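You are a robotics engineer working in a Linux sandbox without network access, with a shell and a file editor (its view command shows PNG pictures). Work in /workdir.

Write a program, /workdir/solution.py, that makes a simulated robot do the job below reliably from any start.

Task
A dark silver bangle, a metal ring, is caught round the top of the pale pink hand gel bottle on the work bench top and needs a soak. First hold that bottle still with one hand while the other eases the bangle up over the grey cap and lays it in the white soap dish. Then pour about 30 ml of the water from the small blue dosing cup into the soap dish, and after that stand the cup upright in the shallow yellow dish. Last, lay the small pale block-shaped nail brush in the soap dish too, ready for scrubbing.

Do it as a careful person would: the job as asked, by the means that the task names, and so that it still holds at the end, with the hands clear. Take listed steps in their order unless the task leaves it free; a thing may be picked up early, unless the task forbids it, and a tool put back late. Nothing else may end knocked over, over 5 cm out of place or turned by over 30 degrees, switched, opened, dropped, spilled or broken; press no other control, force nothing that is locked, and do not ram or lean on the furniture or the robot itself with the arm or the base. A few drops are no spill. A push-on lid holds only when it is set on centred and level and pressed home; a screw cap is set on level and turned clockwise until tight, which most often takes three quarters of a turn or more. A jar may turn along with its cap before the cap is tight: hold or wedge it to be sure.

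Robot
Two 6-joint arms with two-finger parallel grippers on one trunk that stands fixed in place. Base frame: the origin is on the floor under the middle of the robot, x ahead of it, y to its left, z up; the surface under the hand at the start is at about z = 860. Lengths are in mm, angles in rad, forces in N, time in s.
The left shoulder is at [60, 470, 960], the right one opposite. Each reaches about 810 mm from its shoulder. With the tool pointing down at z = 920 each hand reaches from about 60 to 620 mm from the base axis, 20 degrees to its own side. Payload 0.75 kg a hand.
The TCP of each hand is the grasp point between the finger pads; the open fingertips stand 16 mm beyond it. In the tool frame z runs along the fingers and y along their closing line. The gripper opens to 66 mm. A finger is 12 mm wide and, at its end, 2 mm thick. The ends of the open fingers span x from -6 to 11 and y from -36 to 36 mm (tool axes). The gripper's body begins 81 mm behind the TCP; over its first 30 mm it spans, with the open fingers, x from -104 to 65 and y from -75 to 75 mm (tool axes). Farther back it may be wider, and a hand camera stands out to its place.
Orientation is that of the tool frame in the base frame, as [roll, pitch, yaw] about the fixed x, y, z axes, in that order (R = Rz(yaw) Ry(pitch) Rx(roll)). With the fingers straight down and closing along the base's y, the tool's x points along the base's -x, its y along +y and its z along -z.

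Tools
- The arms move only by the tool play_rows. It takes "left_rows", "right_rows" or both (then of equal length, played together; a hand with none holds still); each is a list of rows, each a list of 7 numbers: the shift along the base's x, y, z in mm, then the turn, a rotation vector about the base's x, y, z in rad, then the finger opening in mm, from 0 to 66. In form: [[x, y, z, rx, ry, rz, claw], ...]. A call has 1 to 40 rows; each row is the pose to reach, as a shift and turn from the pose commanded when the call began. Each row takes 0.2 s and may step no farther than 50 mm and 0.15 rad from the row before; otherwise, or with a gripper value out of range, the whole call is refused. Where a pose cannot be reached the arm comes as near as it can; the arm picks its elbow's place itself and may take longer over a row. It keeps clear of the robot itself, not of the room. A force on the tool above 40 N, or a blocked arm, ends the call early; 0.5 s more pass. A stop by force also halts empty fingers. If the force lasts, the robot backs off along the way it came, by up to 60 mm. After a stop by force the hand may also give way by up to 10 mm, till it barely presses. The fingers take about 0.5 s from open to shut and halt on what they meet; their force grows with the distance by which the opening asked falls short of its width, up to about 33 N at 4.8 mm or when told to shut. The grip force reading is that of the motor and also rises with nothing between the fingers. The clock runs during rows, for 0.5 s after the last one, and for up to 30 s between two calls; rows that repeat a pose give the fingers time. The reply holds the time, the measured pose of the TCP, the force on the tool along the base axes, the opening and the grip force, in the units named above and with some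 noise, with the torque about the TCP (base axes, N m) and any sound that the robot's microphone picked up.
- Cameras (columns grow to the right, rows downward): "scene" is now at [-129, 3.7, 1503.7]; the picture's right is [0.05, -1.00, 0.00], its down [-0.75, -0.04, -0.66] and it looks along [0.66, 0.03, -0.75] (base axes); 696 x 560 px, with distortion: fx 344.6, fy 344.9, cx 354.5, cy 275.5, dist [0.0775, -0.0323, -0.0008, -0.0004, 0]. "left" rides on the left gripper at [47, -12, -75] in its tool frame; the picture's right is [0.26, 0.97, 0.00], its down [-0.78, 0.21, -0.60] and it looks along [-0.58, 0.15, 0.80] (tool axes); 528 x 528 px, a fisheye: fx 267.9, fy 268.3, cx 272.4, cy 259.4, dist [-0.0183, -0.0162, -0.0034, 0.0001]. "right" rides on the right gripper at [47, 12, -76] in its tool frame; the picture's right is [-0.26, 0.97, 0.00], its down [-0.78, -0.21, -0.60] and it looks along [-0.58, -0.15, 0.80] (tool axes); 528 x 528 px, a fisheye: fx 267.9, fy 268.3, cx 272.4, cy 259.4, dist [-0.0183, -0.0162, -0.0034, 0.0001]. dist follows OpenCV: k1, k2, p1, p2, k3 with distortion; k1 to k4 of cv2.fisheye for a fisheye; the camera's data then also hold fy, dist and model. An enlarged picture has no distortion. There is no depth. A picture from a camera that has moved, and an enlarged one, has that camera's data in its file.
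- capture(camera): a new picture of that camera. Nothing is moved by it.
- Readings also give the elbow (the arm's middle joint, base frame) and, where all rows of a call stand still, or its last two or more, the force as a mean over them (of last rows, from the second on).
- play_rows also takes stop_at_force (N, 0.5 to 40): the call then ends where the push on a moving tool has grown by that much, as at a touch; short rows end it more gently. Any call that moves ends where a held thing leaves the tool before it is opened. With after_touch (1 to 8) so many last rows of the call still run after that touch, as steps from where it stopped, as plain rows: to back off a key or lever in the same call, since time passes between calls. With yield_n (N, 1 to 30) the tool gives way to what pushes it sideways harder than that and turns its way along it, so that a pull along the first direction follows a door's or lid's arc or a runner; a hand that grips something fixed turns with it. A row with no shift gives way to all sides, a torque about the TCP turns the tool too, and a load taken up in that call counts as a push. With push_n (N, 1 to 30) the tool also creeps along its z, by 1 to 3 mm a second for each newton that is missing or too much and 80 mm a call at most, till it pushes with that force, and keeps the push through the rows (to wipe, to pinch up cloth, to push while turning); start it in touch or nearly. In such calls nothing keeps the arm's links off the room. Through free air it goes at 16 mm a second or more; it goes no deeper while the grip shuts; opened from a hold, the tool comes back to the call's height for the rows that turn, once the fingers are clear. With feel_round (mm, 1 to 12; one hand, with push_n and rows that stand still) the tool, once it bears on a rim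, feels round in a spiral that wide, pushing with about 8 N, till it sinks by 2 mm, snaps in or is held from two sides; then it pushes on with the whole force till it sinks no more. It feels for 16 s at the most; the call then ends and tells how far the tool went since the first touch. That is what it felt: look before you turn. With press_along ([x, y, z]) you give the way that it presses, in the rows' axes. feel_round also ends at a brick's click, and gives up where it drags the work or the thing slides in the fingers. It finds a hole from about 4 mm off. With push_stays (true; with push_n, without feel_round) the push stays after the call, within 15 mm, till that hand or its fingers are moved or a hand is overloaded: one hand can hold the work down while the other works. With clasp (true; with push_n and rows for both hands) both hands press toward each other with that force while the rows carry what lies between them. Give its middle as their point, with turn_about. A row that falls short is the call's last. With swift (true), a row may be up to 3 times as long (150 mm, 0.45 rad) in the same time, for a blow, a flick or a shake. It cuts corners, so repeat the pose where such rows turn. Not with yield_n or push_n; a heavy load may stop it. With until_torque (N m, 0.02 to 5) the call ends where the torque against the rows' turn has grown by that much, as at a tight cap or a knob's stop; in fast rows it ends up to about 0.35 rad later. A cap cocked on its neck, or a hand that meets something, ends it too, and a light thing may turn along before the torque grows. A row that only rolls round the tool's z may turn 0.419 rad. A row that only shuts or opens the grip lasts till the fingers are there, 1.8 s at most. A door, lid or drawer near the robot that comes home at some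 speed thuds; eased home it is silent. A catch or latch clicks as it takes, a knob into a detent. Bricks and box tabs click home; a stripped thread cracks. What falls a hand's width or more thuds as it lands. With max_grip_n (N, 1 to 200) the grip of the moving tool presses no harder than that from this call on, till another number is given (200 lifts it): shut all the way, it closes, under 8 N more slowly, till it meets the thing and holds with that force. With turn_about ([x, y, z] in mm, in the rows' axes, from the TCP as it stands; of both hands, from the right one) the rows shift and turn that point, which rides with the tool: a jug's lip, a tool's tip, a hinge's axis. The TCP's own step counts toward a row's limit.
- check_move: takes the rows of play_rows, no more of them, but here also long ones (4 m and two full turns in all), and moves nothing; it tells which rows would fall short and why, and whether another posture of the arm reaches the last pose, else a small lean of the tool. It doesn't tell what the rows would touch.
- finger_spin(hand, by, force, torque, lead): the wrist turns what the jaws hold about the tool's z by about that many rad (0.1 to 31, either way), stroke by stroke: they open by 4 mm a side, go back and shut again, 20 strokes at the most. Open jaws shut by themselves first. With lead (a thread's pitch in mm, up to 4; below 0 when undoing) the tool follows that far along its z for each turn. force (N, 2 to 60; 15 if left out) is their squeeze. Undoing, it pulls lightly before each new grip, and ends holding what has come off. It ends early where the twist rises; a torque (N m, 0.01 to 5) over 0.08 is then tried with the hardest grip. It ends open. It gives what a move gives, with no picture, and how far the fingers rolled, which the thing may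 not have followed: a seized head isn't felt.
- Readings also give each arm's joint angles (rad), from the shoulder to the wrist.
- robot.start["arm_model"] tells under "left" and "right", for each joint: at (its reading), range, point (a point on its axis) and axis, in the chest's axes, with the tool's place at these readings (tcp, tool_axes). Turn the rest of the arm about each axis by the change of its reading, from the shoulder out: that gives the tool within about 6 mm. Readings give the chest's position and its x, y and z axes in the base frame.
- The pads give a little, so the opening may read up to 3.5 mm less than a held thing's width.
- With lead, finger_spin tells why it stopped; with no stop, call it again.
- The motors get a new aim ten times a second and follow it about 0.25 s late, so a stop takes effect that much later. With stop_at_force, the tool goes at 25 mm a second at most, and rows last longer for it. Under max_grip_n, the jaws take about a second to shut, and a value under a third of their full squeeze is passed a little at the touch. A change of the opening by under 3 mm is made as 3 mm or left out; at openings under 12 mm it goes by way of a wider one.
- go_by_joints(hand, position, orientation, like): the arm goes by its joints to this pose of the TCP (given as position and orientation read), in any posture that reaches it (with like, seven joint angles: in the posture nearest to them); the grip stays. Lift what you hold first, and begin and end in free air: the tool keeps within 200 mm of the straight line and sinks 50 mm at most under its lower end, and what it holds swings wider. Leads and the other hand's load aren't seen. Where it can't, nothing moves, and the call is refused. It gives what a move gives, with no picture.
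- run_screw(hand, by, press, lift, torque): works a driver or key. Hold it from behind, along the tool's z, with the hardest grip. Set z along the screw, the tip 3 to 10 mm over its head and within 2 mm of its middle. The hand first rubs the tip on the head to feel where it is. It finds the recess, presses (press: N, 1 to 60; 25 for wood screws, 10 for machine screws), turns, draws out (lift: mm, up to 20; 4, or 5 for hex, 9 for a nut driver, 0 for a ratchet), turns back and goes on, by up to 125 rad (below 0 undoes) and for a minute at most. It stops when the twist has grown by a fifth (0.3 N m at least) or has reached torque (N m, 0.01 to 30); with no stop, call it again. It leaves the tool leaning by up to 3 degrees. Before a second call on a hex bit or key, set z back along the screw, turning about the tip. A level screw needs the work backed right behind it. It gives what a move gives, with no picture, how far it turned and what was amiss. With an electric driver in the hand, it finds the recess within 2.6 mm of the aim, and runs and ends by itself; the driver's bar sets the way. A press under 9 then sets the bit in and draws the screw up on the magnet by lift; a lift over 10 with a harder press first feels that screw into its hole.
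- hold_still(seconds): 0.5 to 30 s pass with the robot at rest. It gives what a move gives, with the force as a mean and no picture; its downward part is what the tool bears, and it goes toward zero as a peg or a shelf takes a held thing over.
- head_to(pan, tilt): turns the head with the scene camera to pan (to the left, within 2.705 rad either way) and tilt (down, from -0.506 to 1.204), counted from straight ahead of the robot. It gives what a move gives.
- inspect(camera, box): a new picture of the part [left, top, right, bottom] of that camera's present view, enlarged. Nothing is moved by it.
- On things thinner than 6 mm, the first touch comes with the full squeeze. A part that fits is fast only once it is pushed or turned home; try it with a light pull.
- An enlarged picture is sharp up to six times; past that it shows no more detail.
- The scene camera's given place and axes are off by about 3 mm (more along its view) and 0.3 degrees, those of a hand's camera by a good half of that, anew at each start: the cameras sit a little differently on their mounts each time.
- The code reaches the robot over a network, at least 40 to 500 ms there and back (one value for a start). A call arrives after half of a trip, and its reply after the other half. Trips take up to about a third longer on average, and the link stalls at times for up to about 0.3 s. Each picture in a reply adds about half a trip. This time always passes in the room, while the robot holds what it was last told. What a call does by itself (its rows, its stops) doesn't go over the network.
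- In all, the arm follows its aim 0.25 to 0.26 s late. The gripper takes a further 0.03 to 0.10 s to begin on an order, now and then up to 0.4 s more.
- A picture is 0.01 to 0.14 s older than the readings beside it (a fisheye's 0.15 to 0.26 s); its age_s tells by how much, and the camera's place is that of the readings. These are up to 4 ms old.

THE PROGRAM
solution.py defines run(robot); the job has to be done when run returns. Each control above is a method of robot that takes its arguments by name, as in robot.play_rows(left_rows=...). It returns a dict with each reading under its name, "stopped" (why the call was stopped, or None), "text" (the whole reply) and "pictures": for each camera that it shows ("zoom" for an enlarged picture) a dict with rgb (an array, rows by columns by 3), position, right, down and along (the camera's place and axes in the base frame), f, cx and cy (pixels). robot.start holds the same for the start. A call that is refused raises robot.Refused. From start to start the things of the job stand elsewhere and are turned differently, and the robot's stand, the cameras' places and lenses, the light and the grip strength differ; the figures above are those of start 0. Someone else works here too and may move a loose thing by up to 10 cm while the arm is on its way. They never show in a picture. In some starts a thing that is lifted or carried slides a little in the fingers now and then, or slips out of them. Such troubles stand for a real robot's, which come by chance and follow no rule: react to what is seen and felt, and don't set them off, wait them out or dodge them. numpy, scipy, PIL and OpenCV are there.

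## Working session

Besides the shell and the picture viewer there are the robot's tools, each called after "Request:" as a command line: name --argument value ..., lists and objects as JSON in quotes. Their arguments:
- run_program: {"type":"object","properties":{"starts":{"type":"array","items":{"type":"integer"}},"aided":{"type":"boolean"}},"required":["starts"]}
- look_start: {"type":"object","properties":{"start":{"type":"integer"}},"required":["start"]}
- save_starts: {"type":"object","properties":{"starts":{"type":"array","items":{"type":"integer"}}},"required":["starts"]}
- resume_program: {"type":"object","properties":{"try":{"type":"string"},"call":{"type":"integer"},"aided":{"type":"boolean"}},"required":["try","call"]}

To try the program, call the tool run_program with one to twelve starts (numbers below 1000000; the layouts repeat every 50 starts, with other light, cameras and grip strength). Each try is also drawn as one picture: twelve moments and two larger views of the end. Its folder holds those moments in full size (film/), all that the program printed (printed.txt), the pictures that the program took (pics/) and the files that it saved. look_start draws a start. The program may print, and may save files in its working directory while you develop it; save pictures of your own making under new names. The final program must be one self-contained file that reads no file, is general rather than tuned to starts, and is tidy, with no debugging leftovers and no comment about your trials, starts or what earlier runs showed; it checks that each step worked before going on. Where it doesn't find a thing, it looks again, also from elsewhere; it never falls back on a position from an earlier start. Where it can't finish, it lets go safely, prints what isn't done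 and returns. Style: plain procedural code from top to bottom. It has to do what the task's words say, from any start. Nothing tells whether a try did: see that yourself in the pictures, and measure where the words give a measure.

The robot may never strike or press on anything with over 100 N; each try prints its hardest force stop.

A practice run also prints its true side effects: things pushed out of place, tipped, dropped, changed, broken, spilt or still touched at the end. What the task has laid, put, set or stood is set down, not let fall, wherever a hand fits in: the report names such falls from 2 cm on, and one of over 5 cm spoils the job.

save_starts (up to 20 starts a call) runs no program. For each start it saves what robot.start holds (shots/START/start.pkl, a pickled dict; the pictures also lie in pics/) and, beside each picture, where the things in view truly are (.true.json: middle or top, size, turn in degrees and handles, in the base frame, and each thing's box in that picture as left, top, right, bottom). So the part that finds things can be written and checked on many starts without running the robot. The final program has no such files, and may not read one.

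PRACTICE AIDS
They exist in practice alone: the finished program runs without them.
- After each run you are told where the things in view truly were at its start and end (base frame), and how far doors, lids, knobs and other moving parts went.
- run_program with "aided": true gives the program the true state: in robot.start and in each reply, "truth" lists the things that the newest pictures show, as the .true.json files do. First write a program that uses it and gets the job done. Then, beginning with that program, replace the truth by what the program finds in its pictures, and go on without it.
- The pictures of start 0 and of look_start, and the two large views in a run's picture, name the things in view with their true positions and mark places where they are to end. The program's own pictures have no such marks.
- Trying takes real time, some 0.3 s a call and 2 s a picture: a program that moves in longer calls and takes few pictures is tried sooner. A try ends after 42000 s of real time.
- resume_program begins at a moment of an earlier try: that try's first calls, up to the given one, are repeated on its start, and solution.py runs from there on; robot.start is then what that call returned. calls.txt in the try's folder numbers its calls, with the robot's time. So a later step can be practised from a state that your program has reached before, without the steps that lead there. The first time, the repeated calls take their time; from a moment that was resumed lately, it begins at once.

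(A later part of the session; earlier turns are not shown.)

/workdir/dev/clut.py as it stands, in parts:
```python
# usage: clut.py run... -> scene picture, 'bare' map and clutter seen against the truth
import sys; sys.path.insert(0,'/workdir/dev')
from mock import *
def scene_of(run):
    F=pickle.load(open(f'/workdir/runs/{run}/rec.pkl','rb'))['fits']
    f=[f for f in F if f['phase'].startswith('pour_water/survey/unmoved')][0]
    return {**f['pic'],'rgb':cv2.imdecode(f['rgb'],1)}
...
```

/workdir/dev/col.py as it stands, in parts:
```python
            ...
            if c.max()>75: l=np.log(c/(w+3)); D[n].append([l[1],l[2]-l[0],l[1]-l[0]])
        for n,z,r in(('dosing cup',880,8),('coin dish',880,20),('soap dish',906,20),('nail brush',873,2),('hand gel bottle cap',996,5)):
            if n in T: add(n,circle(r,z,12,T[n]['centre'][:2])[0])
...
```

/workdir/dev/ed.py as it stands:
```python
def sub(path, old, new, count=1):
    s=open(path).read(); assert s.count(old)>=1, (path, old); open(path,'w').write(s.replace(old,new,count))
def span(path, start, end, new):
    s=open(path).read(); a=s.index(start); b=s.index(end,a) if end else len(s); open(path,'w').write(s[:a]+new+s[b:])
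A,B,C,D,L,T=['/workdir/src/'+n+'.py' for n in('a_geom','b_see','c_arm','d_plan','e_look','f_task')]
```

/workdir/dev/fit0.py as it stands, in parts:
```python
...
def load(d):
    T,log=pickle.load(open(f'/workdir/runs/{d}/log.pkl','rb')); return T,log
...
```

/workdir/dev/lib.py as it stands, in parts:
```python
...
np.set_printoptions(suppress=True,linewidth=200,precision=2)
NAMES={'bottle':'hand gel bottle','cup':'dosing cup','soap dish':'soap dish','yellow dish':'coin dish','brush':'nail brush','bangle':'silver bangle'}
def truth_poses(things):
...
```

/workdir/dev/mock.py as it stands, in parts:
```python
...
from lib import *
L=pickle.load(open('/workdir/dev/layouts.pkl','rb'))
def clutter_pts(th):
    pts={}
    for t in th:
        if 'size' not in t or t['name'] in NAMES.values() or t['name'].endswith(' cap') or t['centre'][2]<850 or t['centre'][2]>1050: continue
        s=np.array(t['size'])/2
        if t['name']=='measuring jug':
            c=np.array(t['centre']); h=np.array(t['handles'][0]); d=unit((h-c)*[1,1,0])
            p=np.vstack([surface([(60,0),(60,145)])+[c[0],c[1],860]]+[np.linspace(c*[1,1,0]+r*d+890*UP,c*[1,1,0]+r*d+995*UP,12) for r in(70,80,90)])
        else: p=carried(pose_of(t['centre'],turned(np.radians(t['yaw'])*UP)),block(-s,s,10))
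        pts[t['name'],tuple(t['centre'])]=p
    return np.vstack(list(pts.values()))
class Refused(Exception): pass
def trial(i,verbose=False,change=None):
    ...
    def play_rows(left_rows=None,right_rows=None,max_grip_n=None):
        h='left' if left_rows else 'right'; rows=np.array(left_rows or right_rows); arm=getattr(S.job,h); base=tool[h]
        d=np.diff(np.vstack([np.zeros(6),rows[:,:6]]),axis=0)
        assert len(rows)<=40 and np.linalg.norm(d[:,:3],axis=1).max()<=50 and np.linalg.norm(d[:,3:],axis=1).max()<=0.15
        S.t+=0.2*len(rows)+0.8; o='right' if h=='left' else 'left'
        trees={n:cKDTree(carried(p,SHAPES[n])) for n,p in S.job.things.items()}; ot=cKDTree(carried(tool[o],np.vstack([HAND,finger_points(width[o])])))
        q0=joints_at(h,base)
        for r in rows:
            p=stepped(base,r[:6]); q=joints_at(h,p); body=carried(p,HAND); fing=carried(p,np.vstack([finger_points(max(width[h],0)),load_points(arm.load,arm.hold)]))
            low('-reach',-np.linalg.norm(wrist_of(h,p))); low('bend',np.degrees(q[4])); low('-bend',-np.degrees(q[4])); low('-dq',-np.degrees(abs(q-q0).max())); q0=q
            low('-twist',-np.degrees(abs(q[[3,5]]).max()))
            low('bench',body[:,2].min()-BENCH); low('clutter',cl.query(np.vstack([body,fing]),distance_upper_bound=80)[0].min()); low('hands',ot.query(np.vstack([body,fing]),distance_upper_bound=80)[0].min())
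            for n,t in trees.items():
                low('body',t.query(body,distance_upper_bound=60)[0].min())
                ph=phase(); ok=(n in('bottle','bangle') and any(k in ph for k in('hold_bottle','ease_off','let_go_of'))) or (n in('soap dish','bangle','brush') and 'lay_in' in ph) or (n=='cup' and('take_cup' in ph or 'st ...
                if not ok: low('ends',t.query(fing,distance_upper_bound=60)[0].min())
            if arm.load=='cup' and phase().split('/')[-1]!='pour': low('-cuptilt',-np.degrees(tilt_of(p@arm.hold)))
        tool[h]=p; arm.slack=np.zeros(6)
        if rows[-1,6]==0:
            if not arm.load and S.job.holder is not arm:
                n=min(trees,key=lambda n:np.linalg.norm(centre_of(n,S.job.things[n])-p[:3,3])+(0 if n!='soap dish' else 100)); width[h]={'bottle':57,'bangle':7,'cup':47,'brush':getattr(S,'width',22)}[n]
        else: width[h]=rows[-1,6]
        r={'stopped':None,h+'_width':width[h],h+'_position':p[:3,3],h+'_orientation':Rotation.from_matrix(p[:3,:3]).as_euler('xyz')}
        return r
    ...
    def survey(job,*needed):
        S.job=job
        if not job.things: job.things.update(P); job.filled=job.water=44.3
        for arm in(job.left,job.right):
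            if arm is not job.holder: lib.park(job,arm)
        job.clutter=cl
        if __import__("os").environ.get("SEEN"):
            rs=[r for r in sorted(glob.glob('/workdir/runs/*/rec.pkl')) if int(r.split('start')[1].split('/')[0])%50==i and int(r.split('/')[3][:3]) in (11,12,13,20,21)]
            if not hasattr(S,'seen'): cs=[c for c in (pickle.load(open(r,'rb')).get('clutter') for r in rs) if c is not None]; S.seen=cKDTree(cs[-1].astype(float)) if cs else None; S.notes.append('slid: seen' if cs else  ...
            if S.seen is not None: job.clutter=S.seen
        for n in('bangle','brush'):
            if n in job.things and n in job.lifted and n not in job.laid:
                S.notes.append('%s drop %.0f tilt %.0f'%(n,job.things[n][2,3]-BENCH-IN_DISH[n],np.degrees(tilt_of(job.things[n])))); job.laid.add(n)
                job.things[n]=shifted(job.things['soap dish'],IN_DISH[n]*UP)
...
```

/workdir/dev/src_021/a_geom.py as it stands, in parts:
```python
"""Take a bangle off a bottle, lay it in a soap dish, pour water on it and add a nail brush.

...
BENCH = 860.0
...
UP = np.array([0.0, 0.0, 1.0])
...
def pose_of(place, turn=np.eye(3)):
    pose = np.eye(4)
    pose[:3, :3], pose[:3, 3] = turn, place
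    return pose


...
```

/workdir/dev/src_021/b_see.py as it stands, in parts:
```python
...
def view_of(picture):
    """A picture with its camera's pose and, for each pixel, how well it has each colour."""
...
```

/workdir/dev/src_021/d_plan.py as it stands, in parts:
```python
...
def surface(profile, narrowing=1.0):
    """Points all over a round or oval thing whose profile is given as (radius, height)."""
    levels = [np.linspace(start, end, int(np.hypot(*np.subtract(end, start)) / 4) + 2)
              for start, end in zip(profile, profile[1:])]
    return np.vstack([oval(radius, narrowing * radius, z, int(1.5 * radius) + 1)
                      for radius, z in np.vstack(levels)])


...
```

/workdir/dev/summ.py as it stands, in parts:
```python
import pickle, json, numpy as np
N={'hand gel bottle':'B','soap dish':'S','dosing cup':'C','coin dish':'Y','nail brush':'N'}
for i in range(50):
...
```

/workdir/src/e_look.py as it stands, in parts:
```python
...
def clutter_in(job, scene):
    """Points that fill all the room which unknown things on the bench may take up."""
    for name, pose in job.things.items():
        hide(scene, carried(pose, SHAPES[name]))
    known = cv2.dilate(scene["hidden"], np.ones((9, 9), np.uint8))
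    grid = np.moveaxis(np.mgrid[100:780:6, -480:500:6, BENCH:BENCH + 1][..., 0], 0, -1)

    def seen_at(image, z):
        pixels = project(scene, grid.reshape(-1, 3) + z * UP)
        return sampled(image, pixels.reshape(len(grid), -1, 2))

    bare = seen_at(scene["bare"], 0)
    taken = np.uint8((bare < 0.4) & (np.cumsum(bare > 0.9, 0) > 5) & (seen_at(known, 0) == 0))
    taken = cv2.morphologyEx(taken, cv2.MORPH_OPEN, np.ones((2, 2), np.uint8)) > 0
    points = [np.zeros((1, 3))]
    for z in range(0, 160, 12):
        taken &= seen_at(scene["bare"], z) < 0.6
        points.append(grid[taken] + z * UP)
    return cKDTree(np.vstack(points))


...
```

View /workdir/view/a.png

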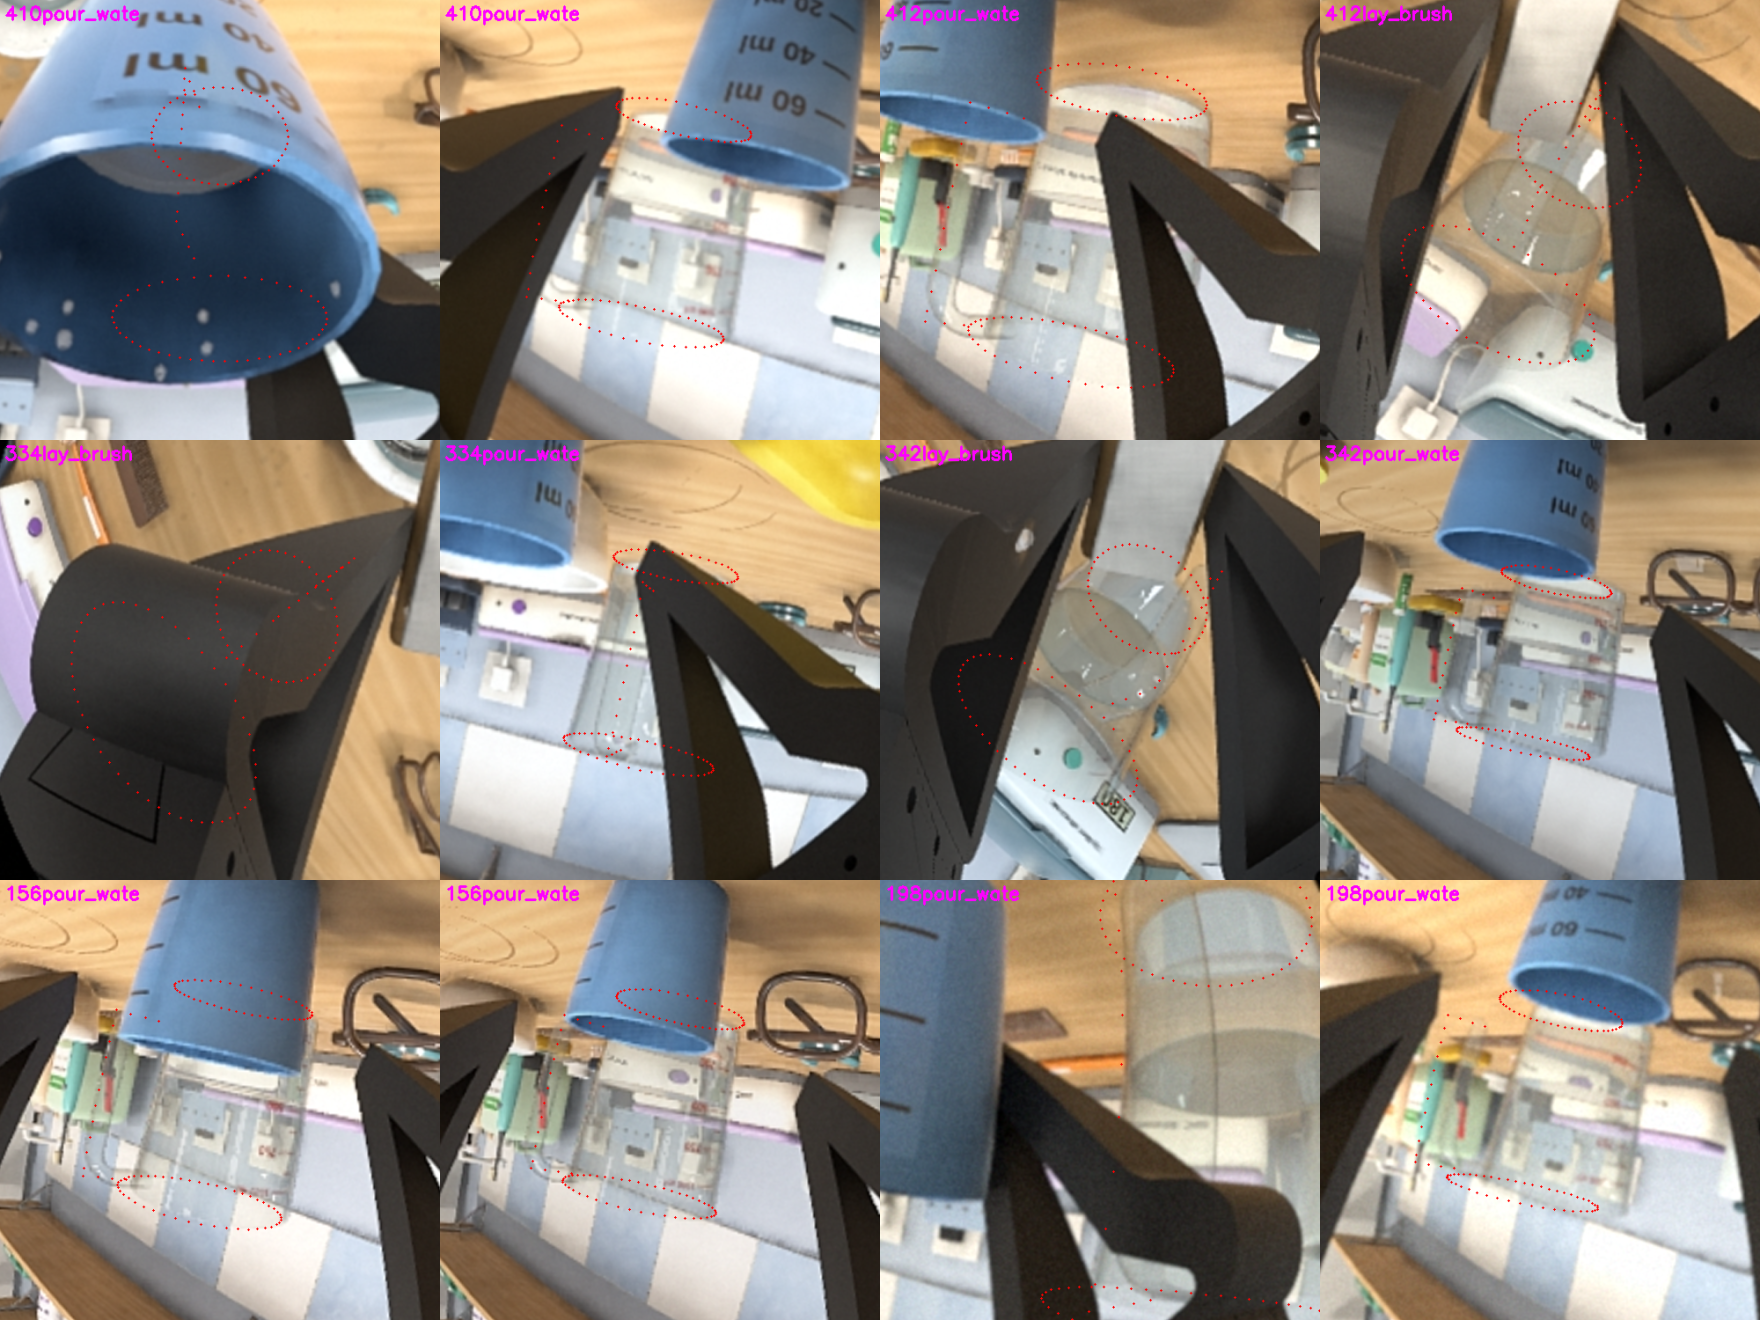

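```bash
cd /workdir; export OMP_NUM_THREADS=1 OPENBLAS_NUM_THREADS=1; cat > /tmp/e.py <<'E'
import sys,pickle,glob; sys.path.insert(0,'/workdir/dev')
from ed import *
sub(L,'''    """Points that fill all the room which unknown things on the bench may take up."""
''','''    """Points that fill all the room which unknown things on the bench may take up. Clear plastic
    hardly shows, so a wide thing is taken to be tall and to have a handle on its near side."""
''')
sub(L,'''    points = [np.zeros((1, 3))]
    for z in range(0, 160, 12):
        taken &= seen_at(scene["bare"], z) < 0.6
        points.append(grid[taken] + z * UP)
''','''    rows, columns = 6 * np.mgrid[-14:15, -14:15]
    jug = np.uint8((np.hypot(rows, columns) < 50) | (rows > 0) & (abs(columns) < 13))
    tall = cv2.dilate(cv2.erode(np.uint8(taken), np.ones((10, 10), np.uint8)), jug) > 0
    points = [np.zeros((1, 3))]
    for z in range(0, 160, 12):
        taken &= seen_at(scene["bare"], z) < 0.6
        points.append(grid[taken | tall & (z < 140)] + z * UP)
''')
M='/workdir/dev/mock.py'
sub(M,"surface([(60,0),(60,145)])+[c[0],c[1],860]]+[np.linspace(c*[1,1,0]+r*d+890*UP,c*[1,1,0]+r*d+995*UP,12) for r in(70,80,90)]","surface([(50,0),(60,145)])+[c[0],c[1],860]-15*d]+[np.linspace(c*[1,1,0]+r*d+s*np.cross(d,UP)+890*UP,c*[1,1,0]+r*d+s*np.cross(d,UP)+top*UP,12) for s in (-8,8) for r,top in((55,995),(65,995),(75,992),(86,980))]")
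span(M,'        if __import__("os").environ.get("SEEN"):',"        for n in('bangle','brush'):",'''        if __import__("os").environ.get("SEEN"):
            if not hasattr(S,'seen'):
                rs=sorted(SCENES[stand_of(i)],key=lambda r:r[0]%50!=i); _,pic,things=rs[0]; S.seen=clutter_in(SimpleNamespace(things=things),view_of(pic))
            job.clutter=S.seen
''')
sub(M,'class Refused','''def stand_of(i): return tuple([t for t in L[i][1] if t['name']=='measuring jug' and 'centre' in t][0]['centre'][:2])
SCENES=pickle.load(open('/workdir/dev/scenes.pkl','rb')) if glob.glob('/workdir/dev/scenes.pkl') else {}
class Refused''')
Ls=pickle.load(open('/workdir/dev/layouts.pkl','rb'))
def jug(th): return [t for t in th if t['name']=='measuring jug' and 'centre' in t]
R=pickle.load(open('/workdir/runs/012_start158/rec.pkl','rb')); s8=[t for _,_,tr in R['truth'] for t in jug(tr)][0]['centre'][:2]; print(s8)
import numpy as np
stand={i:tuple(jug(Ls[i][1])[0]['centre'][:2]) for i in range(50) if jug(Ls[i][1])}; stand[8]=tuple(s8); stand[46]=(550.,50.)
OWN=('hand gel bottle','dosing cup','soap dish','coin dish','nail brush','silver bangle','hand gel bottle cap')
allt={}
for i in range(50):
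    for t in Ls[i][1]:
        if 'centre' in t and t['name'] not in OWN and 'size' in t:
            d=np.array([*stand[i],0]); allt[t['name'],tuple((np.array(t['centre'])-d).round(-1))]=(t,d)
print(len(allt),sorted({k[0] for k in allt}))
for i in range(50):
    th=[t for t in Ls[i][1] if t['name'] in OWN]; e=np.array([*stand[i],0])
    for t,d in allt.values():
        u=dict(t); u['centre']=list(np.array(t['centre'])-d+e)
        if t.get('handles'): u['handles']=[list(np.array(h)-d+e) for h in t['handles']]
        th.append(u)
    Ls[i]=(Ls[i][0],th)
pickle.dump(Ls,open('/workdir/dev/layouts.pkl','wb'))
E
cp dev/layouts.pkl dev/layouts_old.pkl; python /tmp/e.py; python - <<'E'
import sys; sys.path.insert(0,'/workdir/dev')
from clut import *
S=collections.defaultdict(list)
for r in sorted(glob.glob('/workdir/runs/0[12][0123]_*/rec.pkl'),reverse=True):
    run=r.split('/')[3]; n=int(run.split('start')[1])
    try:
        F=pickle.load(open(r,'rb'))['fits']; f=[f for f in F if f['phase'].startswith('soak_bangle/survey/unmoved') or f['phase'].startswith('pour_water/survey/unmoved')][0]
        import re
        line=[l for l in open(r[:-7]+'log.txt') if 'THINGS' in l][1]; T=eval(line.split('THINGS')[1]); P=L[n%50][0]
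        things={k:pose_of(np.array(T[k])+BENCH*UP,P[k][:3,:3]) for k in T}
        S[stand_of(n%50)].append((n,{**f['pic'],'rgb':cv2.imdecode(f['rgb'],1)},things))
    except Exception as e: print(run,'skip',repr(e)[:40])
pickle.dump(dict(S),open('/workdir/dev/scenes.pkl','wb')); print({k:[x[0] for x in v] for k,v in S.items()})
E
python dev/clut.py 012_start156 012_start198 021_start410 020_start334 && echo drawn
```

```text
[650.0, 150.0]
14 ['comb', 'folded glasses', 'gum shield', 'kitchen scale', 'measuring jug', 'pressing pad', 'rechargeable battery', 'refill pot', 'soda cup', 'travel pot']
021_start420 skip IndexError('list index out of range')
010_start0 skip IndexError('list index out of range')
{(np.float64(600.0), np.float64(150.0)): [429, 342, 329, 322, 229, 220, 181, 131], (np.float64(550.0), np.float64(150.0)): [427, 227, 198], (np.float64(650.0), np.float64(150.0)): [426, 410, 347, 158, 108], (np.float64(600.0), np.float64(100.0)): [412, 407, 405, 400, 333, 305, 200], (np.float64(550.0), np.float64(100.0)): [411, 334, 325, 311, 211], (np.float64(600.0), np.float64(50.0)): [409, 402, 302, 173, 156, 152, 137, 123], (np.float64(650.0), np.float64(100.0)): [318, 316, 164, 138, 114, 101], (np.float64(650.0), np.float64(50.0)): [190, 169, 163, 140, 113]}
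drawn
```

```bash
cd /workdir; ls; ls src dev; wc -l src/*
```

```text
dev
pics
runs
shots
solution.py
src
start0
view
dev:
band.py
base.py
body.py
build.sh
clut.py
cmap.py
col.py
ctl.py
cuphold.py
dish.py
ed.py
err.pkl
err7.py
errdata.py
errfit.py
explore3.py
explore4.py
explore5.py
fit0.py
fits.py
flip.py
inject.py
kin.py
layouts.pkl
layouts_old.pkl
lib.py
log.sh
looks.py
m1.py
m2.py
m3.py
m4.py
m5.py
m6.py
margin.py
margins.py
margins2.py
mock.py
mont.py
noise.py
pol.py
pushes.py
reach.py
refit.py
replay.py
resurvey.py
ringhold.py
scenes.pkl
src_012
src_020
src_021
summ.py
sysid.py
t1.py
t10.py
t2.py
t3.py
t4.py
t5.py
t6.py
t7.py
t8.py
t9.py
v7.py
why.py
z_drop.py
z_inject.py
z_rec.py
z_resume.py
z_watch.py
zooms.py

src:
a_geom.py
b_see.py
c_arm.py
d_plan.py
e_look.py
f_task.py
  148 src/a_geom.py
  293 src/b_see.py
  136 src/c_arm.py
  170 src/d_plan.py
  321 src/e_look.py
  476 src/f_task.py
 1544 total
```

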